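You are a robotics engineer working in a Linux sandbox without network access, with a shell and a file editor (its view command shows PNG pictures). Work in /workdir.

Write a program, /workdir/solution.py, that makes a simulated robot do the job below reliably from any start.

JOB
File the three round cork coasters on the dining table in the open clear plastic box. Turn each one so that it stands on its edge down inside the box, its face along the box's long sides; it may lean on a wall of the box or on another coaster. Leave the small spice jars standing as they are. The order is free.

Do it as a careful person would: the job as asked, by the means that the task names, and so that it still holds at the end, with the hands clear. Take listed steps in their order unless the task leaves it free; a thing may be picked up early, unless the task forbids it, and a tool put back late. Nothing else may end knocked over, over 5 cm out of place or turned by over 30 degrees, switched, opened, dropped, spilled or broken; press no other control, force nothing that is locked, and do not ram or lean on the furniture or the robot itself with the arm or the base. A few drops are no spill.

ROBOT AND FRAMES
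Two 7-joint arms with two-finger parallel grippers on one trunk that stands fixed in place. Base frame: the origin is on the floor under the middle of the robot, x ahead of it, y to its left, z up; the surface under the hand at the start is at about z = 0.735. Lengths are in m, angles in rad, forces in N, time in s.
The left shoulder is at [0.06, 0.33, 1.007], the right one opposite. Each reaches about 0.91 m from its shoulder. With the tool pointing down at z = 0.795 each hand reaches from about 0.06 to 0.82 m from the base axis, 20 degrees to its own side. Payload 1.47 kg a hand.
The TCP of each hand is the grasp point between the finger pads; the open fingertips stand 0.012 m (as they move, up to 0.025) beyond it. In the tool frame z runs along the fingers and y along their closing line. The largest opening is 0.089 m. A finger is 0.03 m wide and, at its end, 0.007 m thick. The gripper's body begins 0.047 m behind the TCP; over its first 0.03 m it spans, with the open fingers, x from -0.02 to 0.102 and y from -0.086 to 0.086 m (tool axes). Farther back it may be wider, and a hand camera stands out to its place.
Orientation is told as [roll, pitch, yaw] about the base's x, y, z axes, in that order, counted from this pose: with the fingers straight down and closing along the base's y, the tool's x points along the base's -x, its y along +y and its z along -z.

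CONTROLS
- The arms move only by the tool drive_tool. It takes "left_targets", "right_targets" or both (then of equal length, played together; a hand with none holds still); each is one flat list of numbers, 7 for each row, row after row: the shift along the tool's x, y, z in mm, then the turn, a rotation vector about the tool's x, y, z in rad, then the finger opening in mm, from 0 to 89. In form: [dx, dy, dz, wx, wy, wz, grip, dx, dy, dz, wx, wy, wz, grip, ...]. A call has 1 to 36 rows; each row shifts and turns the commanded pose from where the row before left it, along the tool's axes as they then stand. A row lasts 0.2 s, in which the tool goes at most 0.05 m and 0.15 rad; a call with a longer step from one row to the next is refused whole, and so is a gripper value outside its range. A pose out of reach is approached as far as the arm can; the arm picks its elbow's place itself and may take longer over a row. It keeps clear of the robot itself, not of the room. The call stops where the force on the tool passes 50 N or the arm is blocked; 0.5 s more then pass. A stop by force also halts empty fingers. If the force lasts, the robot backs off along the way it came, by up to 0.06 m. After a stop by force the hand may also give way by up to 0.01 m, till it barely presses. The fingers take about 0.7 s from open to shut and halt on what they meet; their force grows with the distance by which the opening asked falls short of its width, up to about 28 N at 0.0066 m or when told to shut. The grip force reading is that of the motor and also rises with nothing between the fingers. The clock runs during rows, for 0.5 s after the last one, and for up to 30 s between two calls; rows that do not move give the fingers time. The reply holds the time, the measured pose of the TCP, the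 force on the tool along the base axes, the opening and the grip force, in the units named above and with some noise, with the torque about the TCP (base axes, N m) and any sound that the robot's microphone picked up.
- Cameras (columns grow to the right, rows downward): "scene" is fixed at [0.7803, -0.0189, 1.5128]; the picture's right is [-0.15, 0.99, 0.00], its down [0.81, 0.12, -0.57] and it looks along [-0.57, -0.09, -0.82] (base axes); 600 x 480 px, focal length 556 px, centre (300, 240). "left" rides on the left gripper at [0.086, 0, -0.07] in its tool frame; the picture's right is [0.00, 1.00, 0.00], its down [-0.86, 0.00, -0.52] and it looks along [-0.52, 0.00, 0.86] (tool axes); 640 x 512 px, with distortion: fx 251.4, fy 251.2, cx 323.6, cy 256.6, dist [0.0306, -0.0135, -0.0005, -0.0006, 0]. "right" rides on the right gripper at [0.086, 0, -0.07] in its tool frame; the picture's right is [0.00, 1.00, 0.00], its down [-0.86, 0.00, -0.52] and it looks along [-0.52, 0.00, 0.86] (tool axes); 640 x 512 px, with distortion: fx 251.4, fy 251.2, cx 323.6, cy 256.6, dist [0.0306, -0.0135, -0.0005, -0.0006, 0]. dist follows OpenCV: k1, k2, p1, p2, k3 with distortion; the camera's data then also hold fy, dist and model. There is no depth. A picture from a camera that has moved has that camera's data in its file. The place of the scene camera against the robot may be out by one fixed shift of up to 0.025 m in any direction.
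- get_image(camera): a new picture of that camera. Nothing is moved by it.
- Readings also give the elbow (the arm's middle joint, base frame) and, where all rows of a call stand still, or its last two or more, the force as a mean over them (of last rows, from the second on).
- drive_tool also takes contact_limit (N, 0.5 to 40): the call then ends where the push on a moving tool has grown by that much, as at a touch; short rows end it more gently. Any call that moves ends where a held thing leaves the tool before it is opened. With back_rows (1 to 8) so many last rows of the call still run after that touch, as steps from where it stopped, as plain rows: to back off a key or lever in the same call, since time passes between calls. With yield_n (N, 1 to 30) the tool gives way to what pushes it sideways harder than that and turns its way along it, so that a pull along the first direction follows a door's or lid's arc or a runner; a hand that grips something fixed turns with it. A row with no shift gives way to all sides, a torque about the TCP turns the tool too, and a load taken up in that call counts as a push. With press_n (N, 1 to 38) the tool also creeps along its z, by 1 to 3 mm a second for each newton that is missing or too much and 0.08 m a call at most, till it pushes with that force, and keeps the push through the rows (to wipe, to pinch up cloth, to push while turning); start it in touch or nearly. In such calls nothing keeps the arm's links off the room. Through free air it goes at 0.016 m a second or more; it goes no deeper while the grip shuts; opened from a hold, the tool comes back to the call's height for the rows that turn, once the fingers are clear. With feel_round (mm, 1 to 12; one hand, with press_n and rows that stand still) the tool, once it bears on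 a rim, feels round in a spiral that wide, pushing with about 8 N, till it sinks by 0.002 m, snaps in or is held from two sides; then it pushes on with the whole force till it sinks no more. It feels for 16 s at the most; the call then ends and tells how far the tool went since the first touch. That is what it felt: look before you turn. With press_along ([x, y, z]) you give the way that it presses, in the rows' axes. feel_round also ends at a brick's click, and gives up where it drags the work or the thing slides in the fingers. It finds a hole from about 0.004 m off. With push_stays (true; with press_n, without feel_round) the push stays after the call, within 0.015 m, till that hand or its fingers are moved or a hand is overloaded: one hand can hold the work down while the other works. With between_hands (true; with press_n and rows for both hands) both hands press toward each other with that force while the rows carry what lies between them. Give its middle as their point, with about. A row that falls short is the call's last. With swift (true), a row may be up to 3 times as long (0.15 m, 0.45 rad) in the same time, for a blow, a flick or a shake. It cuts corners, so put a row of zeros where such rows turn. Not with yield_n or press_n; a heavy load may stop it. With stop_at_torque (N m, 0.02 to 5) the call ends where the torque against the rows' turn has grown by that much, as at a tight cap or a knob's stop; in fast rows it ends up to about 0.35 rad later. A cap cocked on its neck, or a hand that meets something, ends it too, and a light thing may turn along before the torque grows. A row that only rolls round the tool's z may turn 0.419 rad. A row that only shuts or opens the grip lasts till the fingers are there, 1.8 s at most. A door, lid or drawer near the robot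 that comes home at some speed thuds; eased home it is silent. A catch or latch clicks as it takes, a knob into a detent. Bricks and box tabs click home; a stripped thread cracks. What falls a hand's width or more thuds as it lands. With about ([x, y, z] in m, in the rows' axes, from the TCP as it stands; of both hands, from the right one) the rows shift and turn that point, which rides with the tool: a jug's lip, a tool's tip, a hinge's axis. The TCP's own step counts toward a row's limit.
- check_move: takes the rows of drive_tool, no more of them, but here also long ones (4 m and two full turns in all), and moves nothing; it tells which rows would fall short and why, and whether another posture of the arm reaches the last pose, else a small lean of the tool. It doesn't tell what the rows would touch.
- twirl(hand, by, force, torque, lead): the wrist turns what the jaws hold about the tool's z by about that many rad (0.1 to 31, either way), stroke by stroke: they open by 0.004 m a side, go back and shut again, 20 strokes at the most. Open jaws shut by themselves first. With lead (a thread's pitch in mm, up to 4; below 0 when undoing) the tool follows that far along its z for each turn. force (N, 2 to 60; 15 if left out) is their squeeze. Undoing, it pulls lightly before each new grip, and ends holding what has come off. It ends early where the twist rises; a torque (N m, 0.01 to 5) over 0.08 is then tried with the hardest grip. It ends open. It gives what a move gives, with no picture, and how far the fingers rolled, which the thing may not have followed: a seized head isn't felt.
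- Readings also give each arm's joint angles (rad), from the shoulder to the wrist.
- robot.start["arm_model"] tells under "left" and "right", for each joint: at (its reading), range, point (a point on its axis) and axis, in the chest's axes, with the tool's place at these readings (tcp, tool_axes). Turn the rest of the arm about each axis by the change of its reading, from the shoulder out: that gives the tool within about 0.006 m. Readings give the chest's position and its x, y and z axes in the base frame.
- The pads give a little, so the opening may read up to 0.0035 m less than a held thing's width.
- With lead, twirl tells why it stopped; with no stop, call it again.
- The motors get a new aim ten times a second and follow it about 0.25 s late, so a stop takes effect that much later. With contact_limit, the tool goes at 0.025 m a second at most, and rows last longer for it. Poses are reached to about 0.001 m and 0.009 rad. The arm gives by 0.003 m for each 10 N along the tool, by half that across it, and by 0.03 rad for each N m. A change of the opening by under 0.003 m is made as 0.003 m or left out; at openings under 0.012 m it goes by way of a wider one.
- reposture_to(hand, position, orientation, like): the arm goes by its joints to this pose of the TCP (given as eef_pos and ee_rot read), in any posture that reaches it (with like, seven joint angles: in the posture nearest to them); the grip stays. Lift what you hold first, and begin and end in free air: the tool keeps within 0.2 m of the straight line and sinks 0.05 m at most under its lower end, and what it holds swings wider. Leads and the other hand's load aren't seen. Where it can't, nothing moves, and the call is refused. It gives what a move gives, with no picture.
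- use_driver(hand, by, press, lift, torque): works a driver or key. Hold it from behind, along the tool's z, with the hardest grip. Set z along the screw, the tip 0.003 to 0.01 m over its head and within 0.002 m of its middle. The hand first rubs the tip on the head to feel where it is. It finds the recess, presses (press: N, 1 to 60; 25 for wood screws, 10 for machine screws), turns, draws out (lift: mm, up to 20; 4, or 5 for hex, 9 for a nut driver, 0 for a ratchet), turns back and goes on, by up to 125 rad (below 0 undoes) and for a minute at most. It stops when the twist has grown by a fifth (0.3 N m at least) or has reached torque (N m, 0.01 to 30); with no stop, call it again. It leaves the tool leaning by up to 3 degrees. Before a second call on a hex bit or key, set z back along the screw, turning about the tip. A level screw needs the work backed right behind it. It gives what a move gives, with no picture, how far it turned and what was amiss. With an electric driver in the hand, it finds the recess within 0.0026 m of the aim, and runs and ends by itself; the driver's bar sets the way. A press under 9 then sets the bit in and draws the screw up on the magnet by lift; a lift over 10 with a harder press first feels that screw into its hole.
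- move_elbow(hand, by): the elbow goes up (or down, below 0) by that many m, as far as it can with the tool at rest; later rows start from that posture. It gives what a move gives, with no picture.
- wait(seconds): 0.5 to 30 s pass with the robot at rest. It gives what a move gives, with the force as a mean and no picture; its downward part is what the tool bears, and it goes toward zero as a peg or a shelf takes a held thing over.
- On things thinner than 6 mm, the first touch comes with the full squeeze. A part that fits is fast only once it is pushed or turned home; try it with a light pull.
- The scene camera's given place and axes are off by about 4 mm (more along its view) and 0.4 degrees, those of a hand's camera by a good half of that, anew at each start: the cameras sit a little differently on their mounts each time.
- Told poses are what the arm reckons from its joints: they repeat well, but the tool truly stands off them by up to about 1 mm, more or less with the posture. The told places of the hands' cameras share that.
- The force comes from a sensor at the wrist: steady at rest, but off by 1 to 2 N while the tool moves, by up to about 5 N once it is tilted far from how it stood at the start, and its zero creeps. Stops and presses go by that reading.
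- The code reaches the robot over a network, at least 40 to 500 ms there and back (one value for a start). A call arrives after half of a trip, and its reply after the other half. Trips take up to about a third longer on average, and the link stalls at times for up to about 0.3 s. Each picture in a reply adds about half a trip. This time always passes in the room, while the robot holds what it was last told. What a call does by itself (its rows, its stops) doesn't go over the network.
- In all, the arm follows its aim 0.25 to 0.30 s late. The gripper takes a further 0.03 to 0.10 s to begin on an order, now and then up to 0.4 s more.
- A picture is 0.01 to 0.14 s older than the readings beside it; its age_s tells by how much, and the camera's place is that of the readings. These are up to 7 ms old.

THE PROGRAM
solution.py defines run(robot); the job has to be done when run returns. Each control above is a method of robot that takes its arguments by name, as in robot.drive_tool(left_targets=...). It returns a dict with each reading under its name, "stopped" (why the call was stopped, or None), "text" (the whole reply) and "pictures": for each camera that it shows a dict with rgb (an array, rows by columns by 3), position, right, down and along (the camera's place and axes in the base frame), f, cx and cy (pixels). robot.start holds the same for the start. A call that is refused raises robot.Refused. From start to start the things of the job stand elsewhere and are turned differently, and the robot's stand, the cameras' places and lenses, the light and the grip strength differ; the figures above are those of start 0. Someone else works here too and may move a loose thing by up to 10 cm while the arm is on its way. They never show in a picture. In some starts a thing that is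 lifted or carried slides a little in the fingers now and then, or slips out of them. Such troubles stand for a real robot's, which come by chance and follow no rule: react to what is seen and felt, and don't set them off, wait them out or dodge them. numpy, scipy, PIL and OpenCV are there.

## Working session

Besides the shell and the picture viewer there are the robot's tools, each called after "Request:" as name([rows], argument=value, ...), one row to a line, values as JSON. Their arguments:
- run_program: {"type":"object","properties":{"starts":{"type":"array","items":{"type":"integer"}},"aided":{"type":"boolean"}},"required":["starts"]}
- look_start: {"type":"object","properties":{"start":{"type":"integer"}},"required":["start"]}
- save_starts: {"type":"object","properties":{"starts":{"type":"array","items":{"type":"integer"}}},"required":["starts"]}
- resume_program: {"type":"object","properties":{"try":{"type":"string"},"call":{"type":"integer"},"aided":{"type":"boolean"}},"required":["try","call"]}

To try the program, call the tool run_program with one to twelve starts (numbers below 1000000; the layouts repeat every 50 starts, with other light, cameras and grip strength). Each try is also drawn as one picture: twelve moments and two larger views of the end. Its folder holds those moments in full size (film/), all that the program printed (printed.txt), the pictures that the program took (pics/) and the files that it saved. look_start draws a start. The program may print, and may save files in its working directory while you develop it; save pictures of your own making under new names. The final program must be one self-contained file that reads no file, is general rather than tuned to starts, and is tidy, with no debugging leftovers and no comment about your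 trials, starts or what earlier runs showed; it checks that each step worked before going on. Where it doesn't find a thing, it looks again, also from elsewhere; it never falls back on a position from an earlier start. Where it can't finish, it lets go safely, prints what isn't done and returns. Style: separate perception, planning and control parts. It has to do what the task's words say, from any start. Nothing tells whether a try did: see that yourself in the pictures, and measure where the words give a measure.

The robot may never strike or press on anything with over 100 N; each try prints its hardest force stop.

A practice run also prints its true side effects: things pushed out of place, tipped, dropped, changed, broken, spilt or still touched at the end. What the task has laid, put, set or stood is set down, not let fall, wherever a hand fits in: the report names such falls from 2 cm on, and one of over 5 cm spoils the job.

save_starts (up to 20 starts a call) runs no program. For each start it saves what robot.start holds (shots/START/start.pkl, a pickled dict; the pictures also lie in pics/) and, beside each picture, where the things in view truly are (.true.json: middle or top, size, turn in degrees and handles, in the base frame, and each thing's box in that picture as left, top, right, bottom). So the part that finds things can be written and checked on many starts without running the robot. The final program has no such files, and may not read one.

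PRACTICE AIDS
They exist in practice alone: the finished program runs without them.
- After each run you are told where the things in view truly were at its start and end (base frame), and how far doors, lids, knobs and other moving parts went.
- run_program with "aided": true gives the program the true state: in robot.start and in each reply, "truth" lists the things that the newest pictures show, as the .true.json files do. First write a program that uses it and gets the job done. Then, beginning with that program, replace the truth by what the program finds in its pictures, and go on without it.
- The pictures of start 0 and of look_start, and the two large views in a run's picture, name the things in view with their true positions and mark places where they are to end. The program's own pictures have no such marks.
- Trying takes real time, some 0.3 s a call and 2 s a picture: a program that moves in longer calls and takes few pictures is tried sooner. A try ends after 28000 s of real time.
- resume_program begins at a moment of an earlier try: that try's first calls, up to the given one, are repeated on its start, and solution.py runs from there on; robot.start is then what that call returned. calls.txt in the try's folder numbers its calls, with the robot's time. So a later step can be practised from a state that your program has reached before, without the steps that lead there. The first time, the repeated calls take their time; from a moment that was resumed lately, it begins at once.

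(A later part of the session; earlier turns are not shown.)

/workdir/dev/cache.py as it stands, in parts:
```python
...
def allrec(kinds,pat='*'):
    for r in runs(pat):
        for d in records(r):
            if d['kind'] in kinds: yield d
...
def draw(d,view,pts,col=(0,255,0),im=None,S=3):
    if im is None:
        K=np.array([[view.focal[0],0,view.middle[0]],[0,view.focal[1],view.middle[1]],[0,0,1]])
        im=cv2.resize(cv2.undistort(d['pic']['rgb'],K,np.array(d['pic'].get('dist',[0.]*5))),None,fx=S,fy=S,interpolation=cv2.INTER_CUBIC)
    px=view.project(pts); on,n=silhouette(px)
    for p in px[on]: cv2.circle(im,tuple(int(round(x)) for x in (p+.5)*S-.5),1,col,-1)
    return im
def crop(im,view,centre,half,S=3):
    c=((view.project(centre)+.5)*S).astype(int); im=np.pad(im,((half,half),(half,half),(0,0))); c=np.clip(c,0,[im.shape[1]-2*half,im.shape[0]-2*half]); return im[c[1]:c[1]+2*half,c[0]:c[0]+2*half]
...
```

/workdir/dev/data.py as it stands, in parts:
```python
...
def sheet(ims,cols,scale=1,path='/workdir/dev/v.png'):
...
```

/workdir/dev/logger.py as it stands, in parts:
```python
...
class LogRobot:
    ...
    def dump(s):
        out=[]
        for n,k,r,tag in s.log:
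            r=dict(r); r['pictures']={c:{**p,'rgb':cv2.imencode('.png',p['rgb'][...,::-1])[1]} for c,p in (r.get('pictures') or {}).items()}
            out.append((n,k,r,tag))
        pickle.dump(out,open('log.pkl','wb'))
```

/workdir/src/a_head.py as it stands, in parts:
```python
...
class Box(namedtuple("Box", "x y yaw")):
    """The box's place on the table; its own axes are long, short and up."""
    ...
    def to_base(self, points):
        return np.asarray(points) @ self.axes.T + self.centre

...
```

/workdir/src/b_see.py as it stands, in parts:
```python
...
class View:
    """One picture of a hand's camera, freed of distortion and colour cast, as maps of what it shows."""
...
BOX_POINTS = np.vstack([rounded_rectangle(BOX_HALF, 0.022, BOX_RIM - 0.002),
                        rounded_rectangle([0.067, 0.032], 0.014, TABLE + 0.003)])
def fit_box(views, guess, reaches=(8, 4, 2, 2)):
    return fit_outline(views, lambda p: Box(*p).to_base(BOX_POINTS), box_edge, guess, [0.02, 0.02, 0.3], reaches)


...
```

```bash
cd /workdir; cat src/c_plan.py; cat src/d_control.py
```

```text
# ======================================================================================
# Planning: the arms' kinematics, what they could touch, and the choice of ways
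# ======================================================================================

PINCH_OPENING = 0.024
FINGER_TIP, FINGER_WIDTH = 0.025, 0.030
# The middle of a pinched coaster in the hand's axes. One that is to stand against another is taken
# by its shoulder, so that the fingers stay outside the other's outline and cannot tip it.
MIDDLE_GRIP = np.array([0.0, 0.0, 0.050])
SHOULDER_GRIPS = np.array([[0.031, 0, 0.046], [-0.031, 0, 0.046], [0.014, 0, 0.054], [-0.014, 0, 0.054]])
STAND_OFF = 0.045            # way in from beside a coaster
HOVER = 0.115                # height over a grasp at which the hand travels
ENTRY = 0.125                # height of a coaster's foot over the box's floor before it goes in
LAST_DROP = 0.018            # the part of the way down that is felt
WALL_LANE, WALL_LEAN = 0.028, np.radians(7)
TIPPING_LEAN = np.radians(5)                 # a coaster let go at this lean comes to rest on its wall
LANE_PITCH = COASTER_THICKNESS + 0.001
WALL_SHIFT, NEXT_SHIFT = 0.011, 0.016        # stagger along the box
CLEARANCE, COMFORT = 0.008, 0.04

# Balls (x, y, z, radius) that cover the hand in its own axes, with nearly shut fingers.
HAND_BALLS = np.array(
    [(x, y, 0.012, 0.012) for x in (-0.007, 0.007) for y in (-0.008, 0.008)]
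    + [(0, s * y, z, r) for s in (-1, 1) for y, z, r in
       ((0.018, -0.018, 0.020), (0.042, -0.048, 0.022), (0.025, -0.074, 0.034), (0.022, -0.112, 0.040))]
    + [(-0.040, 0, -0.092, 0.032), (0.055, 0, -0.100, 0.020), (0.088, 0, -0.076, 0.028),
       (0, 0, -0.158, 0.062), (0, 0, -0.205, 0.048), (0, 0, -0.252, 0.052)])
OPEN_FINGER_BALLS = np.array([(0, s * y, z, r) for s in (-1, 1) for y, z, r in
                              ((0.049, 0.0, 0.016), (0.060, -0.030, 0.022), (0.068, -0.060, 0.022))])

Cylinder = namedtuple("Cylinder", "centre axis radius half_height")


def coaster_solid(disc):
    return Cylinder(disc.centre, disc.normal, COASTER_RADIUS, COASTER_THICKNESS / 2)


def column(place, radius, top):
    return Cylinder(np.array([place[0], place[1], (top + TABLE) / 2]), UP, radius, (top - TABLE) / 2)


def held_balls(grip):
    """Balls round the rim of a pinched coaster whose middle is at grip in the hand's axes."""
    angles = np.linspace(0, 2 * np.pi, 16, endpoint=False)
    ring = (COASTER_RADIUS - 0.005) * np.column_stack([np.cos(angles), 0 * angles, np.sin(angles)])
    return np.column_stack([ring + grip, np.full(len(ring), 0.006)])


class Arm:
    """Kinematics of one arm; every method works on many postures at once."""

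    def __init__(self, start, hand):
        model = start["arm_model"][hand]
        chest, chest_axes = np.array(start["chest position"]), np.array(start["chest axes"])
        self.rest, self.limits = np.array(model["at"]), np.array(model["range"])
        self.points = np.array(model["point"]) @ chest_axes + chest
        self.axes = unit(np.array(model["axis"]) @ chest_axes)
        tool_axes = Rotation.from_matrix((np.array(model["tool_axes"]) @ chest_axes).T).as_matrix()
        self.tool = Pose(np.array(model["tcp"]) @ chest_axes + chest, tool_axes)
        self.shoulder = self.points[0]
        self.cross = np.array([np.cross(np.eye(3), axis) for axis in self.axes])

    def chain(self, q):
        """A point on each joint's axis, the axes, and the tool's pose."""
        change = (q - self.rest)[..., None, None]
        joints = np.eye(3) + np.sin(change) * self.cross + (1 - np.cos(change)) * (self.cross @ self.cross)
        R, shift = np.tile(np.eye(3), (len(q), 1, 1)), np.zeros((len(q), 3))
        points, axes = np.zeros((2, len(q), 7, 3))
        for i in range(7):
            points[:, i], axes[:, i] = R @ self.points[i] + shift, R @ self.axes[i]
            R = R @ joints[:, i]
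            shift = points[:, i] - R @ self.points[i]
        return points, axes, Pose(R @ self.tool.p + shift, R @ self.tool.R)

    def follow(self, q, path):
        """Postures along tool paths, moving the joints as little as possible, as the robot does."""
        postures, reached = [], np.ones(len(q), bool)
        for step in range(path.p.shape[1]):
            before = q
            for _ in range(3):
                points, axes, tool = self.chain(q)
                twist = np.cross(tool.R, path.R[:, step], axis=1).sum(axis=2) / 2
                miss = np.concatenate([path.p[:, step] - tool.p, 0.25 * twist], axis=1)
                Jt = np.concatenate([np.cross(axes, tool.p[:, None] - points), 0.25 * axes], axis=2)
                move = Jt @ np.linalg.solve(Jt.transpose(0, 2, 1) @ Jt + 2e-5 * np.eye(6), miss[..., None])
                q = q + np.clip(move[..., 0], -0.4, 0.4)
            reached &= (np.linalg.norm(miss, axis=1) < 0.002) & (np.abs(q - before).max(axis=1) < 0.55)
            postures.append(q)
        return np.stack(postures, axis=1), reached

    def balls(self, q, load=None):
        """Centres and radii of balls that cover the arm, from the shoulder out to its load."""
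        points, axes, tool = self.chain(q)
        shoulder, elbow, wrist, across = points[:, 0], points[:, 3], points[:, 4], axes[:, 5]
        back = axes[:, 4] * np.sign(np.sum(axes[:, 4] * (elbow - wrist), axis=1, keepdims=True))
        links = [((shoulder + elbow) / 2, 0.075), (elbow, 0.085), (wrist + 0.25 * back, 0.06),
                 (wrist + 0.16 * back, 0.06), (wrist + 0.08 * back, 0.075),
                 (wrist + 0.06 * across, 0.052), (wrist - 0.06 * across, 0.052),
                 ((wrist + tool.p - 0.22 * tool.R[:, :, 2]) / 2, 0.052)]
        own = HAND_BALLS if load is None else np.vstack([HAND_BALLS, load])
        carried = tool.p[:, None] + own[:, :3] @ tool.R.transpose(0, 2, 1)
        centres = np.concatenate([np.stack([c for c, _ in links], axis=1), carried], axis=1)
        return centres, np.concatenate([[r for _, r in links], own[:, 3]])

    def strain(self, q):
        """0 for an easy posture, 1 or more near a joint's end or with the elbow stretched."""
        spare = np.minimum(q - self.limits[:, 0], self.limits[:, 1] - q).min(axis=-1)
        points = self.chain(q)[0]
        span = np.linalg.norm(points[:, 4] - points[:, 0], axis=-1)
        return np.maximum(np.clip((0.35 - spare) / 0.27, 0, None), np.clip((span - 0.61) / 0.033, 0, None))


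def solid_distance(excess):
    """Signed distance from a solid, given by how much a point exceeds it in each direction."""
    return np.linalg.norm(np.maximum(excess, 0), axis=-1) + np.minimum(excess.max(axis=-1), 0)


class Room(namedtuple("Room", "solids box other_arm")):
    """What an arm has to keep clear of: cylinders, the box, the other arm and the table."""

    def without(self, place, radius=0.03):
        return self._replace(solids=[s for s in self.solids if flat_distance(s.centre, place) > radius])

    def clearance(self, arm, q, load=None):
        centres, radii = arm.balls(q, load)
        gaps = [centres[..., 2] - TABLE + CLEARANCE]
        for solid in self.solids:
            offset = centres - solid.centre
            along = offset @ solid.axis
            across = np.sqrt(np.maximum(np.sum(offset ** 2, axis=-1) - along ** 2, 0))
            gaps.append(solid_distance(np.stack([across - solid.radius, abs(along) - solid.half_height], -1)))
        if self.box is not None:
            gaps.append(solid_distance(abs(self.box.to_own(centres) - UP * TABLE) - [*BOX_HALF, BOX_RIM - TABLE]))
        gap = (np.min(gaps, axis=0) - radii).min(axis=1)

        others, other_radii = self.other_arm
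        apart = np.sum(centres ** 2, -1)[..., None] + np.sum(others ** 2, -1) - 2 * centres @ others.T
        gap = np.minimum(gap, (np.sqrt(abs(apart)) - other_radii - radii[:, None]).min(axis=(1, 2)) - 0.03)
        outer, outer_radii = centres[:, 3:], radii[3:]
        trunk = np.hypot(flat_distance(outer, arm.shoulder), np.maximum(outer[..., 2] - arm.shoulder[2], 0)) - 0.06
        trunk = np.minimum(trunk, np.linalg.norm(outer - arm.shoulder, axis=-1) - 0.10)
        gap = np.minimum(gap, (trunk - outer_radii).min(axis=1))
        upper_arm = np.linalg.norm(centres[:, 8:, None] - centres[:, None, :2], axis=-1) - radii[:2]
        return np.minimum(gap, (upper_arm - radii[8:, None]).min(axis=(1, 2)))


def glide(start, end, steps, long_way=False, ease=False):
    """Tool poses from start to end: straight, swinging the fingers' direction while rolling about it."""
    t = np.linspace(0, 1, steps + 1)[1:]
    if ease:
        t = t - np.sin(2 * np.pi * t) / (4 * np.pi)
    axis = np.cross(start.R[:, 2], end.R[:, 2])
    swing = unit(axis) * np.arctan2(np.linalg.norm(axis), start.R[:, 2] @ end.R[:, 2])
    rest = (turn(swing) @ start.R).T @ end.R
    roll = np.arctan2(rest[1, 0], rest[0, 0])
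    if long_way:
        roll -= 2 * np.pi * np.sign(roll)
    R = turn(t[:, None] * swing) @ start.R @ turn(t[:, None] * UP * roll)
    return Pose(start.p + t[:, None] * (end.p - start.p), R)


# One stretch of a way: where it ends, whether it rolls the long way round, what is near, what is held.
Leg = namedtuple("Leg", "end long_way room load", defaults=(False, None, None))
Way = namedtuple("Way", "cost risk q pose legs details")


def extend(arm, options, steps):
    """Try out options (way so far, further legs, their price, details); return the ways that work, best first."""
    ways = [Way(way.cost + price, 0, way.q, way.pose, way.legs + list(legs), {**way.details, **details})
            for way, legs, price, details in options]
    for index, count in zip(range(-len(steps), 0), steps):
        if not ways:
            break
        paths = [glide(way.pose, way.legs[index].end, count, way.legs[index].long_way) for way in ways]
        start = np.array([way.q for way in ways])
        postures, reached = arm.follow(start, Pose(*map(np.array, zip(*paths))))
        kept = []
        for way, q in itertools.compress(zip(ways, postures), reached):
            leg = way.legs[index]
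            strain = arm.strain(q)
            if strain.max() > max(1, strain[0]) or strain[-1] > 1:
                continue
            gap = leg.room.clearance(arm, q, leg.load)
            if gap.min() < min(CLEARANCE, gap[0]) or gap[-1] < CLEARANCE:
                continue
            travel = np.abs(np.diff(np.vstack([way.q, q]), axis=0)).sum()
            risk = max(way.risk, 0.6 * strain.max() ** 2 + 1.5 * max(0, 1 - gap.min() / COMFORT) ** 2)
            kept.append(way._replace(cost=way.cost + 0.04 * travel + risk - way.risk, risk=risk, q=q[-1], pose=leg.end))
        ways = kept
    return sorted(ways, key=lambda way: way.cost)


def easy_posture(arm, pose):
    """The posture for a tool pose near pointing down that has the elbow up and the joints well off their ends."""
    seeds = np.array([[swing, 0.2, 0, 2.0, 0, 1.0, roll] for swing in (-0.5, 0, 0.5) for roll in (-2, 0, 2)], float)
    paths = [glide(Pose(p, R), pose, 20) for p, R in zip(*arm.chain(seeds)[2])]
    q, reached = arm.follow(seeds, Pose(*map(np.array, zip(*paths))))
    q = q[:, -1]
    return q[np.argmin(abs(q[:, 2]) + abs(q[:, 4]) + 5 * arm.strain(q) + 100 * ~reached)]


def travel(arm, way, goals, room, load=None):
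    """Ways on to any of the goals (pose, price, details), rolling the hand either way round."""
    options = [(way, [Leg(pose, long_way, room, load)], price, details)
               for pose, price, details in goals for long_way in (False, True)]
    return extend(arm, options, [24])


def pinch_poses(disc, R, grip):
    """Over, beside and at a coaster that is taken with the hand's axes R."""
    lifted = disc.normal * np.sign(disc.normal[2]) * 0.001
    at = Pose(disc.centre + lifted - R @ grip, R)
    beside = shifted(at, -R[:, 2] * STAND_OFF)
    return shifted(beside, UP * HOVER), beside, at


def plan_pinch(arm, way, disc, room, grip):
    """Ways to pinch a coaster on its jar, best from the robot's side, and to lift it.

    The hand may first swing out sideways: that brings the wrist up, clear of the table.
    """
    near = room.without(disc.centre)
    outward = np.arctan2(*(disc.centre - arm.shoulder)[1::-1])
    swung = travel(arm, way, [(pinch_poses(disc, frame(heading(outward + off), sign * UP), grip)[0], 0, {"swing": off, "sign": sign})
                              for off in (-1.0, 1.0) for sign in (1, -1)], room)
    options = []
    for off in np.radians(np.arange(-100, 101, 5)):
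        starts = [(way, sign, long_way) for sign in (1, -1) for long_way in (False, True)]
        starts += [(w, w.details["sign"], False) for w in swung if 0 < off / w.details["swing"] < 1]
        for start, sign, long_way in starts:
            R = frame(heading(outward + off), sign * UP)
            over, beside, at = pinch_poses(disc, R, grip)
            legs = [Leg(over, long_way, room), Leg(beside, False, near), Leg(at, False, near),
                    Leg(shifted(at, UP * HOVER), False, near, held_balls(grip))]
            options.append((start, legs, 0.3 * off ** 2, {"pinch": R}))
    return extend(arm, options, [24, 5, 3, 4])


# Where a coaster is to stand: the wall it leans to (+1 or -1 along the box's short axis), its foot's
# place along the box and from the box's middle line, and the coasters it leans on; and how the hand
# holds it there: its lean to that wall, the hand's slant in the coaster's plane and its facing.
Slot = namedtuple("Slot", "wall along lane behind lean slant facing")


def slot_poses(box, slot, grip):
    """Hand poses over the box, inside its rim, just over its floor and at the floor."""
    wall = slot.wall * box.axes[:, 1]
    rise = UP * np.cos(slot.lean) + wall * np.sin(slot.lean)
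    normal = np.cross(rise, box.axes[:, 0])
    R = frame(turn(normal * slot.slant) @ -rise, slot.facing * normal)
    foot = box.to_base([slot.along, slot.wall * slot.lane, BOX_FLOOR])
    at = Pose(foot + rise * COASTER_RADIUS - R @ grip, R)
    inward = -wall * 0.010 * (slot.lean > 0)
    return (shifted(at, rise * ENTRY + inward), shifted(at, rise * 0.04 + inward),
            shifted(at, rise * LAST_DROP + inward * 0.3), at)


def free_places(box, filed):
    """For each long wall: the next coaster's place (along, lane), those behind it, and its lean at rest."""
    places = {wall: (wall * WALL_SHIFT, WALL_LANE, [], WALL_LEAN) for wall in (1, -1)}
    for disc in filed:
        centre, rise = box.to_own(disc.centre), plane_axes(disc.normal)[1] @ box.axes
        wall = 1 if rise[1] > 0 else -1
        _, last_lane, behind, _ = places[wall]
        lane = min(last_lane, wall * (centre[1] - rise[1] * COASTER_RADIUS) - LANE_PITCH)
        lean = max(np.arcsin(abs(rise[1])) - np.radians(2), TIPPING_LEAN)
        places[wall] = (-np.copysign(NEXT_SHIFT, centre[0]), lane, behind + [disc], lean)
    return places


def fingertips(pose):
    """Points along the ends of the nearly shut fingers."""
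    return pose.p + np.linspace(-0.5, 0.5, 7)[:, None] * pose.R[:, 0] * FINGER_WIDTH + pose.R[:, 2] * FINGER_TIP


def release_height(at, behind):
    """How far short of this pose the hand has to stop for its fingers to clear the rim and these coasters."""
    tips = fingertips(at)
    height = max(0.0, BOX_RIM + 0.003 - tips[:, 2].min())
    for disc in behind:
        across, up = np.array(plane_axes(disc.normal)) @ (tips - disc.centre).T
        outline = np.sqrt(np.maximum((COASTER_RADIUS + 0.002) ** 2 - across ** 2, 0))
        height = max(height, np.max(outline - up))
    return height


def priced_slots(box, filed, grip):
    """Every way to stand the next coaster, with its price, the cheapest first.

    Far from the robot the hand may lean back from the wall; it then tips the coaster over after letting go.
    """
    slots = []
    for (wall, (along, lane, behind, lean)), back, slant, facing in itertools.product(
            free_places(box, filed).items(), np.radians([0, 7, 14, 21]), np.radians(range(-36, 37, 12)), (1, -1)):
        slot = Slot(wall, along, lane, behind, lean - back, slant, facing)
        fall = release_height(slot_poses(box, slot, grip)[-1], behind)
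        crowding = 5 * (len(behind) - len(filed) // 2)
        slots.append((crowding + 2 * slant ** 2 + 2.5 * back + (fall / 0.010) ** 2, slot))
    return sorted(slots, key=lambda priced: priced[0])


def plan_filing(arm, ways, box, filed, room, grip):
    """Ways on from these ways that stand the pinched coaster in the box, best first."""
    load, slots, found = held_balls(grip), priced_slots(box, filed, grip), []
    outside = room._replace(box=None, solids=[s for s in room.solids if not any(s.centre is d.centre for d in filed)])
    for first in range(0, len(slots), 16):
        if not ways or found and found[0].cost < ways[0].cost + slots[first][0] + 0.6:
            break
        options = []
        for price, slot in slots[first:first + 16]:
            over, _, _, at = slot_poses(box, slot, grip)
            for way, long_way in itertools.product(ways, (False, True)):
                legs = [Leg(over, long_way, room, load), Leg(shifted(at, UP * 0.002), False, outside, load)]
                options.append((way, legs, price, {"slot": slot}))
        found = sorted(found + extend(arm, options, [24, 5]), key=lambda way: way.cost)
    return found
# ======================================================================================
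# Control: checked motions of the two hands
# ======================================================================================

Pace = namedtuple("Pace", "shift turn")      # the most per row of 0.2 s
BRISK, CARRY, CAREFUL, FEEL = Pace(0.048, 0.145), Pace(0.035, 0.13), Pace(0.012, 0.06), Pace(0.002, 0.02)
MOST_ROWS = 36


class Setback(Exception):
    """A step did not go as planned."""


class Hands:
    def __init__(self, robot):
        self.robot, self.reading = robot, robot.start
        self.opening = {hand: FULL_OPENING for hand in HANDS}

    def pose(self, hand):
        R = Rotation.from_euler("xyz", self.reading[f"{hand}_ee_rot"]).as_matrix() @ TOOL_DOWN
        return Pose(np.array(self.reading[f"{hand}_eef_pos"]), R)

    def joints(self, hand):
        return np.array(self.reading[f"{hand}_joint angles"])

    def holds(self, hand):
        """Whether the shut fingers have something as thick as a coaster between them."""
        return self.opening[hand] == 0 and self.reading[f"{hand}_width"] > 0.002

    def _drive(self, hand, rows, **limits):
        rows = np.column_stack([rows, np.full(len(rows), 1000 * self.opening[hand])])
        for first in range(0, len(rows), MOST_ROWS):
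            targets = {f"{hand}_targets": rows[first:first + MOST_ROWS].ravel().tolist()}
            self.reading = self.robot.drive_tool(**targets, **limits)
            if self.reading["stopped"]:
                break
        return self.reading["stopped"]

    def _rows(self, hand, legs, pace):
        start, rows = self.pose(hand), []
        for leg in legs:
            fine = self._steps(start, glide(start, leg.end, 40, leg.long_way))
            length = np.linalg.norm(fine.reshape(-1, 2, 3), axis=2).sum(axis=0) / [1000 * pace.shift, pace.turn]
            ease = pace is not FEEL
            count = int(length.max() * (1.5 if ease else 1)) + 1
            rows.append(self._steps(start, glide(start, leg.end, count, leg.long_way, ease)))
            start = leg.end
        return np.vstack(rows)

    @staticmethod
    def _steps(start, path):
        p, R = np.vstack([start.p, path.p]), np.concatenate([start.R[None], path.R])
        back = R[:-1].transpose(0, 2, 1)
        shifts = (back @ np.diff(p, axis=0)[..., None])[..., 0]
        return np.column_stack([1000 * shifts, Rotation.from_matrix(back @ R[1:]).as_rotvec()])

    def follow(self, hand, legs, pace, **limits):
        """Go along the legs and make sure of having arrived."""
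        stopped = self._drive(hand, self._rows(hand, legs, pace), **limits)
        pose, goal = self.pose(hand), legs[-1].end
        if stopped:
            raise Setback(f"the {hand} hand was stopped: {stopped}")
        if np.linalg.norm(pose.p - goal.p) > 0.008 or np.linalg.norm(pose.R - goal.R) > 0.07:
            raise Setback(f"the {hand} hand fell short of its goal")

    def move(self, hand, goals, pace, **limits):
        self.follow(hand, [Leg(goal) for goal in goals], pace, **limits)

    def feel_for(self, hand, goal, force=3.0):
        """Creep towards the goal; tell whether something was met on the way."""
        return bool(self._drive(hand, self._rows(hand, [Leg(goal)], FEEL), contact_limit=force))

    def set_opening(self, hand, opening):
        self.opening[hand] = opening
        self._drive(hand, np.zeros((2, 6)))

    def reposture(self, hand, pose, like):
        """Go to the pose by the joints; tell whether the arm found a way."""
        orientation = Rotation.from_matrix(pose.R @ TOOL_DOWN).as_euler("xyz")
        try:
            self.reading = self.robot.reposture_to(hand=hand, position=pose.p.tolist(),
                                                   orientation=orientation.tolist(), like=like.tolist())
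        except self.robot.Refused:
            return False
        return not self.reading["stopped"]

    def picture(self, camera):
        return self.robot.get_image(camera=camera)["pictures"][camera]
```

```bash
cd /workdir; cat dev/aided_job.py dev/logger.py dev/data.py dev/cache.py dev/plan_test.py
```

```text
def station(hand,place,tilt):
    s=SIDE[hand]
    return Pose(np.array([place[0],s*place[1],place[2]]),turn([-s*tilt,0,0])@turn(-s*UP*np.pi/2)@TOOL_DOWN)
class Job:
    def __init__(s,robot):
        s.robot=robot; s.hands=Hands(robot); s.arms={h:Arm(robot.start,h) for h in HANDS}
        s.todo=[Disc(np.array(t['centre']),UP) for t in robot.true if t['name']=='cork coaster']; s.jars=[d.centre for d in s.todo]; s.filed=[]; s.see_box()
    def see_box(s):
        b=[t for t in s.robot.true if t['name']=='food box' and 'centre' in t]
        if b:
            box=Box(*b[0]['centre'][:2],np.radians(b[0]['yaw']))
            if hasattr(s,'box') and flat_distance(box.centre,s.box.centre)>.004: print('BOX MOVED',np.round(s.box,3),np.round(box,3),'call',len(s.robot.log))
            if hasattr(s,'box'): s.filed=[Disc(box.to_base(s.box.to_own(d.centre)),box.axes@s.box.axes.T@d.normal) for d in s.filed]
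            s.box=box
    def room(s,h,skip=None):
        o='left' if h=='right' else 'right'; c,r=s.arms[o].balls(s.hands.joints(o)[None],OPEN_FINGER_BALLS)
        return Room([coaster_solid(d) for d in s.todo+s.filed if d is not skip]+[column(j,JAR_RADIUS,JAR_TOP) for j in s.jars]+[column([-.03,0],.04,1.6),column(s.arms[o].shoulder,.08,1.08)],s.box,(c[0],r))
    def here(s,h): return Way(0,0,s.hands.joints(h),s.hands.pose(h),[],{})
    def home(s,h,P):
        q=easy_posture(s.arms[h],P); Q=np.linspace(s.hands.joints(h),q,20)
        ok=s.hands.reposture(h,P,q); s.robot.say('   like',q.round(2),ok,'gap',s.room(h).clearance(s.arms[h],Q).min().round(3),'minz',s.arms[h].chain(Q)[2].p[:,2].min().round(3))
        if not ok:
            print('REPOSTURE REFUSED'); w=travel(s.arms[h],s.here(h),[(P,0,{})],s.room(h)); s.hands.follow(h,w[0].legs,BRISK)
    def look(s,*cams):
        for c in cams: s.hands.picture(c); s.see_box()
    def run(s):
        H=s.hands
        for h in HANDS:
            H.set_opening(h,PINCH_OPENING)
            s.home(h,station(h,(.54,.22,1.04),.17)); s.look(h)
            s.home(h,station(h,(.42,.42,1.06),.3)); s.look(h)
        s.look('scene')
        while s.todo:
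            best=None; G=SHOULDER_GRIP if len(s.filed)>=2 else MIDDLE_GRIP
            for d in sorted(s.todo,key=lambda d:flat_distance(d.centre,s.box.centre)):
                for h in HANDS:
                    w=plan_pinch(s.arms[h],s.here(h),d,s.room(h),G)
                    w2=plan_filing(s.arms[h],w[:4],s.box,s.filed,s.room(h,d),G)
                    if w2 and (best is None or w2[0].cost<best[0].cost): best=(w2[0],h,d)
                if best and best[0].cost<2.5+5*(len(s.filed)>=2): break
            w,h,d=best; o='left' if h=='right' else 'right'; R=w.details['pinch']; over,beside,at=pinch_poses(d,R,G)
            cost=w.cost
            try:
                H.follow(h,w.legs[:-5],BRISK); s.look(h)
                tr=[t for t in s.robot.true if t['name']=='cork coaster' and np.linalg.norm(t['centre']-d.centre)<.003]
                if not tr: raise Setback('COASTER MOVED')
                H.move(h,[beside],CARRY); s.look(h)
                H.move(h,[at],CAREFUL); H.set_opening(h,0)
                if not H.holds(h): raise Setback('MISSED')
                s.todo=[x for x in s.todo if x is not d]
                H.move(h,[shifted(at,UP*HOVER)],CARRY); s.look(h)
                grip=G
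                def ingrip():
                    if not H.holds(h): raise Setback('LOST')
                    P=H.pose(h); t=min((t for t in s.robot.true if t['name']=='cork coaster'),key=lambda t:np.linalg.norm(t['centre']-P.p))
                    return P.R.T@(t['centre']-P.p)*[1,0,1]
                for k in range(3):
                    w=plan_filing(s.arms[h],[s.here(h)],s.box,s.filed,s.room(h),ingrip())[0]; slot=w.details['slot']; b0=s.box
                    H.follow(h,w.legs[:1],CARRY); s.look(h)
                    if flat_distance(b0.centre,s.box.centre)<.01: break
                grip=ingrip(); over,inside,low,at=slot_poses(s.box,slot,grip)
                H.move(h,[shifted(over,(inside.p-over.p)*.65)],CAREFUL); s.look(h)
                grip=ingrip(); over,inside,low,at=slot_poses(s.box,slot,grip)
                H.move(h,[inside,low],CAREFUL,contact_limit=5); s.look(h); grip=ingrip()
                rh=release_height(at,w.details['behind']); met=H.feel_for(h,shifted(at,at.R@[0,0,0]+unit(at.p-low.p)*(.004 if rh==0 else -rh))); dz=(H.pose(h).p-at.p)[2]
                wall=slot.wall*s.box.axes[:,1]
                H.set_opening(h,.013); P=H.pose(h)
                H.move(h,[shifted(P,-at.R[:,2]*.035)],CAREFUL); H.move(h,[over],CARRY); s.look(h)
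                t=min((t for t in s.robot.true if t['name']=='cork coaster'),key=lambda t:np.linalg.norm(t['centre']-(at.p+at.R@grip)))
                print(h,'cost %.1f'%cost,'grip',(grip*1000).round(),'dz %.0f rh %.0f'%(dz*1000,rh*1000),'along %.0f'%(s.box.to_own(t['centre'])[0]*1000),'lean',abs(90-t['tilt']))
                th=np.radians(abs(90-t['tilt'])); rise=UP*np.cos(th)+wall*np.sin(th)
                s.filed.append(Disc(np.array(t['centre']),np.cross(rise,s.box.axes[:,0])))
                H.set_opening(h,PINCH_OPENING)
                s.home(h,station(h,(.42,.42,1.06),.3)); s.look(h)
            except Setback as e:
                print('SETBACK',e,'call',len(s.robot.log)); s.robot.wait(seconds=2); s.look(h)
                H.move(h,[shifted(H.pose(h),UP*.05)],CARRY); H.set_opening(h,PINCH_OPENING)
                for x in (h,o):
                    s.home(x,station(x,(.54,.22,1.04),.17)); s.look(x); s.home(x,station(x,(.42,.42,1.06),.3))
                s.look('scene'); print([(t['centre'],t['tilt']) for t in s.robot.true if 'coaster' in t['name']]); return
        s.robot.wait(seconds=10)
        s.look('scene')
        print('FINAL',[(int(s.box.to_own(t['centre'])[1]*1000),abs(90-t['tilt'])) for t in s.robot.true if t['name']=='cork coaster'])
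def run(robot):
    r=LogRobot(robot)
    try: Job(r).run()
    finally: r.dump()
import pickle, time
class LogRobot:
    """Development wrapper: records every call with readings, pictures and truth."""
    def __init__(s,robot):
        s.r=robot; s.start=robot.start; s.Refused=robot.Refused; s.log=[('start',{},robot.start,'start')]; s.tag=''; s.truth={}; s.last=robot.start; s.out=open('trace.txt','w')
        s.note(robot.start)
    def note(s,r):
        if r.get('truth'): s.true=r['truth']
    def say(s,*a): print(*a,file=s.out); s.out.flush()
    def __getattr__(s,n):
        f=getattr(s.r,n)
        def g(**k):
            import inspect
            tag='/'.join(fr.function for fr in inspect.stack(0)[1:6][::-1] if not fr.function.startswith(('_','<')))
            try: r=f(**k)
            except s.Refused as e:
                s.say(len(s.log),n,tag,'REFUSED',e,k if n!='drive_tool' else ''); raise
            s.log.append((n,k,r,tag)); s.note(r)
            if 'clock' in r:
                s.last=r; h=k.get('hand') or ('left' if 'left_targets' in k else 'right')
                s.say(len(s.log)-1,n,tag,h,'t',r['clock'],'STOP '+str(r['stopped']) if r['stopped'] else '',r[h+'_eef_pos'],r[h+'_joint angles'],'F',r[h+'_contact_force'],'w',r[h+'_width'],[l for l in r['text'].split('\n') if 'sound' in l or 'heard' in l] or '')
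            else: s.say(len(s.log)-1,n,tag,k.get('camera',''))
            if r.get('truth'):
                cur=sorted((t['name'][:4],t['centre'],t['yaw'],t['tilt']) for t in r['truth'] if 'centre' in t and t['name'] in('cork coaster','food box'))
                if n=='get_image': s.say('      true',cur)
            return r
        return g
    def dump(s):
        out=[]
        for n,k,r,tag in s.log:
            r=dict(r); r['pictures']={c:{**p,'rgb':cv2.imencode('.png',p['rgb'][...,::-1])[1]} for c,p in (r.get('pictures') or {}).items()}
            out.append((n,k,r,tag))
        pickle.dump(out,open('log.pkl','wb'))
import pickle,glob,os,json
exec(open('/workdir/src/a_head.py').read())
np.set_printoptions(precision=3,suppress=True,linewidth=200)
def records(run):
    """Every logged picture with the latest readings and the truth."""
    log=pickle.load(open(run+'/log.pkl','rb')); reading=None; box=None; out=[]
    for i,(n,k,r,tag) in enumerate(log):
        if 'clock' in r and 'left_eef_pos' in r: reading=r
        T=r.get('truth') or []
        b=[t for t in T if t['name']=='food box' and 'centre' in t]
        if b: box=Box(*b[0]['centre'][:2],np.radians(b[0]['yaw']))
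        for cam,p in r['pictures'].items():
            pic=dict(p); pic['rgb']=cv2.imdecode(p['rgb'],1)[...,::-1].copy()
            d=dict(run=run,i=i,cam=cam,pic=pic,box=box,truth=T,tag=tag,coasters=[t for t in T if t['name']=='cork coaster'],kind='scene' if cam=='scene' else 'start' if i==0 else '')
            if cam!='scene':
                P=Pose(np.array(reading[cam+'_eef_pos']),Rotation.from_euler('xyz',reading[cam+'_ee_rot']).as_matrix()@TOOL_DOWN); w=reading[cam+'_width']; d['pose']=P; d['width']=w
                if i:
                    down=-P.R[2,2]>.6; held=w<.01
                    d['kind']=('park' if abs(P.p[2]-1.06)<.005 and abs(abs(P.p[1])-.42)<.01 else 'survey' if abs(P.p[2]-1.04)<.005 and abs(abs(P.p[1])-.22)<.01 else
                      ('overbox' if P.p[2]>.935 else 'mouth' if P.p[2]>.875 else 'low') if down and held else 'after' if down else 'lifted' if held else 'over' if P.p[2]>.9 else 'beside')
            out.append(d)
    return out
def runs(pat='*'): return sorted(os.path.dirname(p) for p in glob.glob(f'/workdir/runs/{pat}/log.pkl'))
def project(pic,X):
    R=np.array([pic['right'],pic['down'],pic['along']]); x=(np.asarray(X,float)-pic['position'])@R.T
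    u=x[...,0]/x[...,2]; v=x[...,1]/x[...,2]
    if 'dist' in pic:
        k1,k2,p1,p2,k3=pic['dist']; r=u*u+v*v; g=1+k1*r+k2*r*r
        u,v=u*g+2*p1*u*v+p2*(r+2*u*u),v*g+p1*(r+2*v*v)+2*p2*u*v
    return np.stack([pic['cx']+pic['f']*u,pic['cy']+pic.get('fy',pic['f'])*v],-1)
def sheet(ims,cols,scale=1,path='/workdir/dev/v.png'):
    h=max(i.shape[0] for i in ims); w=max(i.shape[1] for i in ims); out=[]
    for im in ims:
        if im.ndim==2: im=np.dstack([im]*3)
        c=np.zeros((h,w,3),np.uint8); c[:im.shape[0],:im.shape[1]]=np.clip(im,0,255); out.append(c)
    while len(out)%cols: out.append(np.zeros_like(out[0]))
    g=np.vstack([np.hstack(out[i:i+cols]) for i in range(0,len(out),cols)])
    cv2.imwrite(path,cv2.resize(g,None,fx=scale,fy=scale,interpolation=cv2.INTER_AREA if scale<1 else cv2.INTER_CUBIC)[...,::-1])
exec(open('/workdir/dev/data.py').read())
_c={}
def allrec(kinds,pat='*'):
    for r in runs(pat):
        for d in records(r):
            if d['kind'] in kinds: yield d
def load(): exec(open('/workdir/src/b_see.py').read(),globals())
def draw(d,view,pts,col=(0,255,0),im=None,S=3):
    if im is None:
        K=np.array([[view.focal[0],0,view.middle[0]],[0,view.focal[1],view.middle[1]],[0,0,1]])
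        im=cv2.resize(cv2.undistort(d['pic']['rgb'],K,np.array(d['pic'].get('dist',[0.]*5))),None,fx=S,fy=S,interpolation=cv2.INTER_CUBIC)
    px=view.project(pts); on,n=silhouette(px)
    for p in px[on]: cv2.circle(im,tuple(int(round(x)) for x in (p+.5)*S-.5),1,col,-1)
    return im
def crop(im,view,centre,half,S=3):
    c=((view.project(centre)+.5)*S).astype(int); im=np.pad(im,((half,half),(half,half),(0,0))); c=np.clip(c,0,[im.shape[1]-2*half,im.shape[0]-2*half]); return im[c[1]:c[1]+2*half,c[0]:c[0]+2*half]
def wrap(a): return (a+np.pi/2)%np.pi-np.pi/2
load()
import sys,json,pickle,time
for f in ('a_head','c_plan'): exec(open(f'src/{f}.py').read())
np.set_printoptions(precision=2,suppress=True,linewidth=200)
def station(hand,place,tilt):
    s=SIDE[hand]
    return Pose(np.array([place[0],s*place[1],place[2]]),turn([-s*tilt,0,0])@turn(-s*UP*np.pi/2)@TOOL_DOWN)
for s in map(int,sys.argv[1:]):
    st=pickle.load(open(f'shots/{s}/start.pkl','rb')); T=json.load(open(f'shots/{s}/pics/000_scene.true.json'))['things']
    arms={h:Arm(st,h) for h in HANDS}; pose={h:station(h,(.42,.42,1.06),.3) for h in HANDS}; q={h:easy_posture(arms[h],pose[h]) for h in HANDS}
    todo=[Disc(np.array(t['centre']),UP) for t in T if t['name']=='cork coaster']; jars=[d.centre for d in todo]
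    b=[t for t in T if t['name']=='food box' and 'centre' in t][0]; box=Box(*b['centre'][:2],np.radians(b['yaw'])); filed=[]
    def room(h,skip=None):
        o='left' if h=='right' else 'right'; c,r=arms[o].balls(q[o][None],OPEN_FINGER_BALLS)
        return Room([coaster_solid(d) for d in todo+filed if d is not skip]+[column(j,JAR_RADIUS,JAR_TOP) for j in jars]+[column([-.03,0],.04,1.6),column(arms[o].shoulder,.08,1.08)],box,(c[0],r))
    def here(h): return Way(0,0,q[h],pose[h],[],{})
    out=f'{s} {np.array(box)}'
    while todo:
        t0=time.time(); best=None; ns=[]
        for G in (SHOULDER_GRIPS if len(filed)>=2 else [MIDDLE_GRIP]):
          for d in sorted(todo,key=lambda d:flat_distance(d.centre,box.centre)):
            for h in HANDS:
                w=plan_pinch(arms[h],here(h),d,room(h),G)
                w2=plan_filing(arms[h],w[:4],box,filed,room(h,d),G); ns.append((len(w),len(w2)))
                if w2 and (best is None or w2[0].cost<best[0].cost): best=(w2[0],h,d,G)
            if best and best[0].cost<2.5: break
          if best and best[0].cost<2.0: break
        if not best: out+=f' FAILED {ns}'; break
        w,h,d,G=best; R=w.details['pinch']; sl=w.details['slot']
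        out+=' | %s %5.2f c%.1f sl%3.0f ln%3.0f f%.0f %.0fs'%(h[0],d.centre[1],w.cost,np.degrees(sl.slant),np.degrees(sl.lean),1000*release_height(slot_poses(box,sl,G)[-1],sl.behind),time.time()-t0)
        todo=[x for x in todo if x is not d]
        wall=sl.wall*box.axes[:,1]; rise=UP*np.cos(.14)+wall*np.sin(.14)
        filed.append(Disc(box.to_base([sl.along,sl.wall*sl.lane,BOX_FLOOR])+rise*.047,np.cross(rise,box.axes[:,0])))
    print(out,G[0],flush=True)
```

```bash
cd /workdir; ls runs; cat dev/t6.py; cat > dev/t7.py <<'E'
exec(open('/workdir/dev/cache.py').read())
R=[d for d in allrec(['survey','over','beside','lifted','overbox','mouth','low','after','park'],'013*')]
print(len(R)); 
run=R[0]['run']; ims=[d['pic']['rgb'] for d in R if d['run']==run]; print([d['kind'] for d in R if d['run']==run])
sheet(ims[:4]+ims[-8:],4,0.75)
E
python dev/t7.py
```

```text
003_start0
004_start0
005_start0
005_start1
006_start0
007_start0
008_start0
009_start0
009_start2
009_start3
009_start4
010_start0
011_start10
011_start11
011_start12
011_start13
011_start14
011_start15
011_start16
011_start5
011_start6
011_start7
011_start8
011_start9
012_start0
013_start10
013_start5
013_start7
013_start8
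014_start0
import sys,json,pickle,time
for f in ('a_head','c_plan'): exec(open(f'src/{f}.py').read())
np.set_printoptions(precision=2,suppress=True,linewidth=200)
st=pickle.load(open(f'shots/1/start.pkl','rb'))
a=Arm(st,'left'); far=(np.array([[5.,5,5]]),np.array([.1]))
for pp,tilt in [([.42,.36,1.06],0),([.42,.42,1.06],.3),([.46,.42,1.04],.5),([.36,.48,1.04],.5),([.52,.2,1.04],.17)]:
  P=Pose(np.array(pp),turn([-tilt,0,0])@turn(-UP*np.pi/2)@TOOL_DOWN); q=easy_posture(a,P); print(pp,tilt,q)
  for dx,dy in ((0,0),(0,.05),(0,-.05),(.05,0)):
    c=np.array([.37+dx,dy,.834]); jars=[c,c+[.08,.18,0],c+[.08,-.2,0]]
    room=Room([column(j,JAR_RADIUS,JAR_TOP) for j in jars]+[column([-.03,0],.04,1.6),column([.06,-.33],.08,1.08)],None,far)
    out=[]
    for j in jars:
        w=plan_pinch(a,Way(0,0,q,P,[],{}),Disc(j,UP),room)
        out.append('%d: '%len(w)+' '.join('%.0f/%.0f(%.2f,%.2f)'%(np.degrees(np.arctan2(x.details['pinch'][1,2],x.details['pinch'][0,2])),x.details['pinch'][2,1],x.cost,x.risk) for x in w[:2]))
    print('   ',dx,dy,' | '.join(out))
112
['survey', 'park', 'survey', 'park', 'over', 'beside', 'lifted', 'overbox', 'mouth', 'low', 'after', 'park', 'over', 'beside', 'lifted', 'overbox', 'mouth', 'low', 'after', 'park', 'over', 'beside', 'lifted', 'overbox', 'mouth', 'low', 'after', 'park']
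```

View /workdir/dev/v.png

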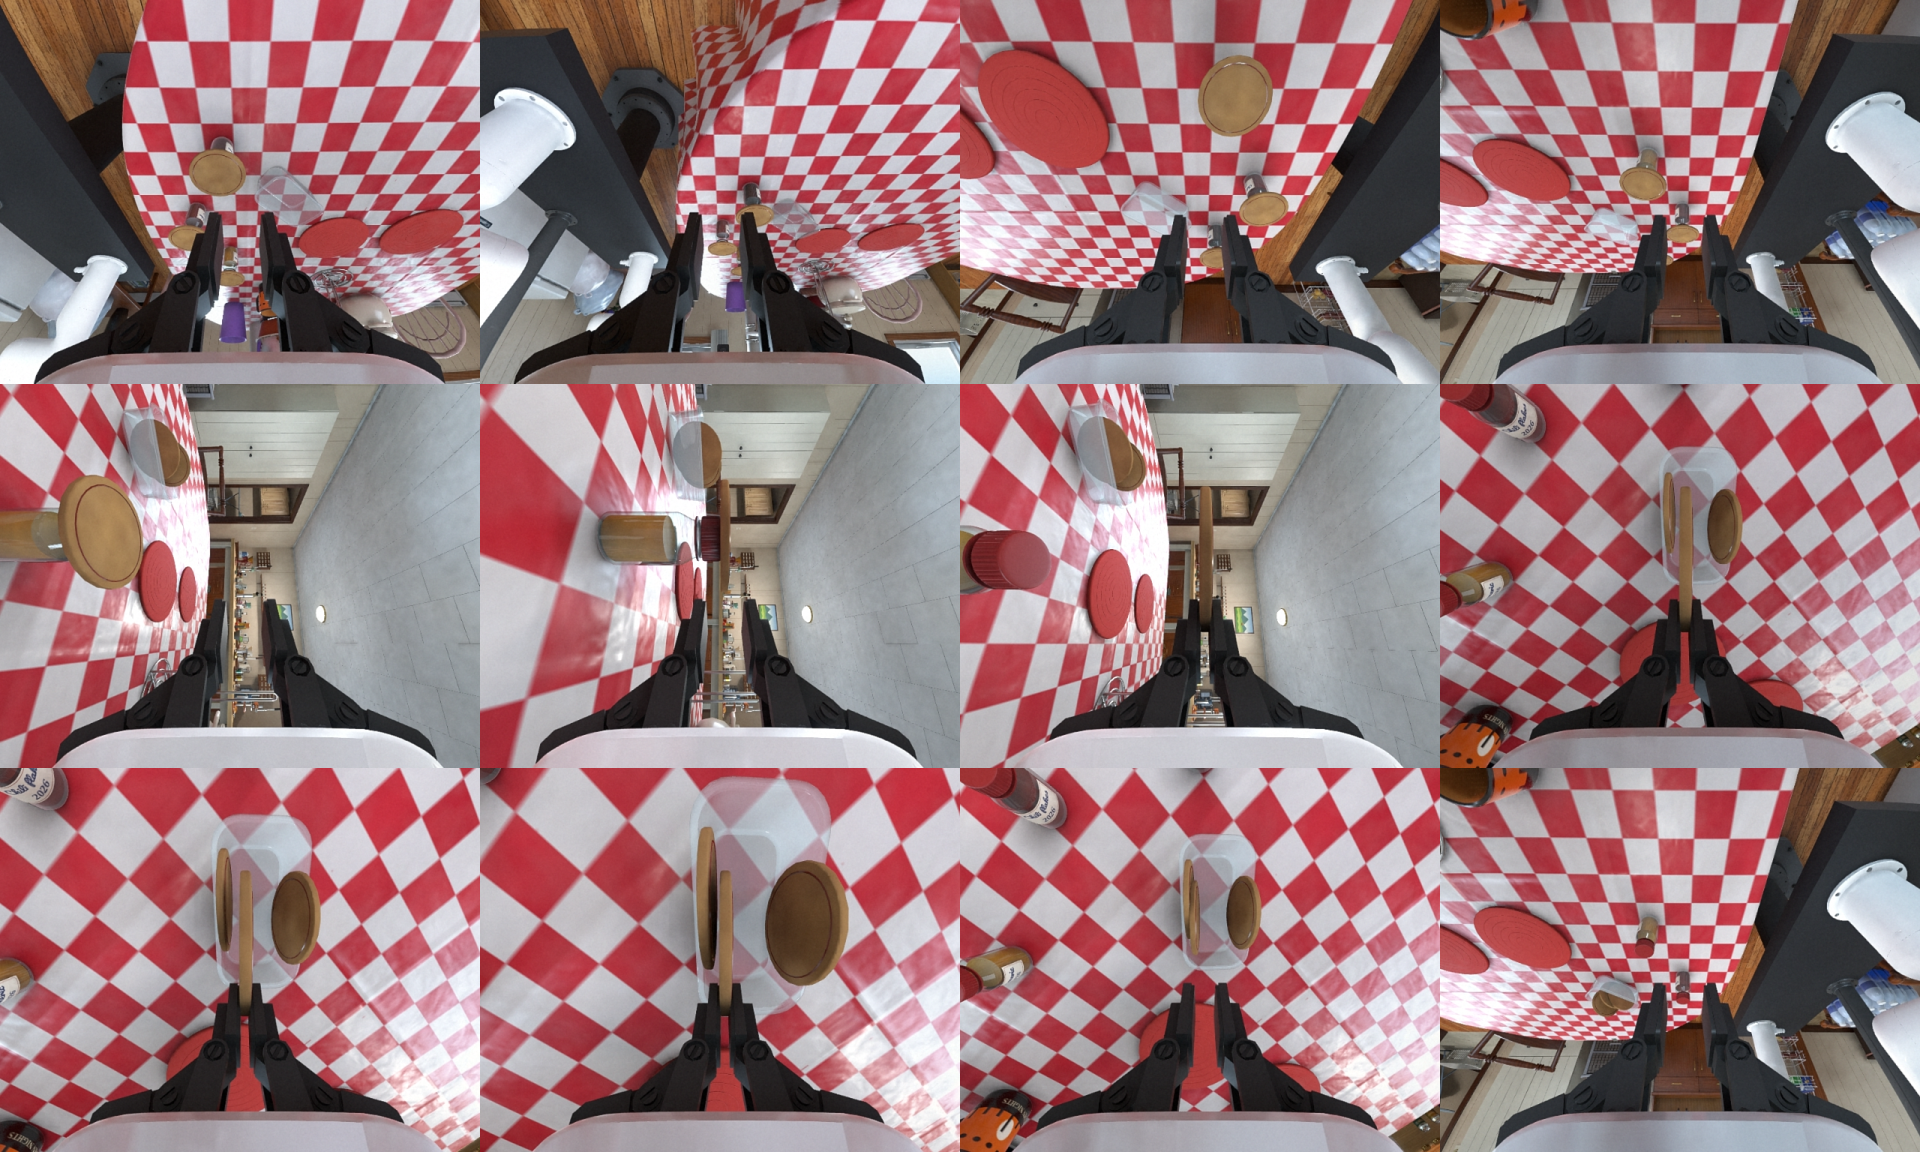

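```bash
cd /workdir; cat > dev/t7.py <<'E'
exec(open('/workdir/dev/cache.py').read())
R=[d for d in allrec(['overbox','mouth','survey'])]
pickle.dump(R,open('/tmp/R.pkl','wb'))
ims=[]
for run in sorted({d['run'] for d in R})[2:14:2]:
    d=[d for d in R if d['run']==run and d['kind']=='mouth']
    if not d: continue
    d=d[0]; v=View(d['pic']); f=fit_box([v],d['box'])
    im=draw(d,v,Box(*f.params).to_base(BOX_POINTS),S=3)
    ims.append(crop(im,v,Box(*f.params).to_base([0,0,.78]),380))
sheet(ims,3,.8)
E
python dev/t7.py
```

```text
(no output)
```

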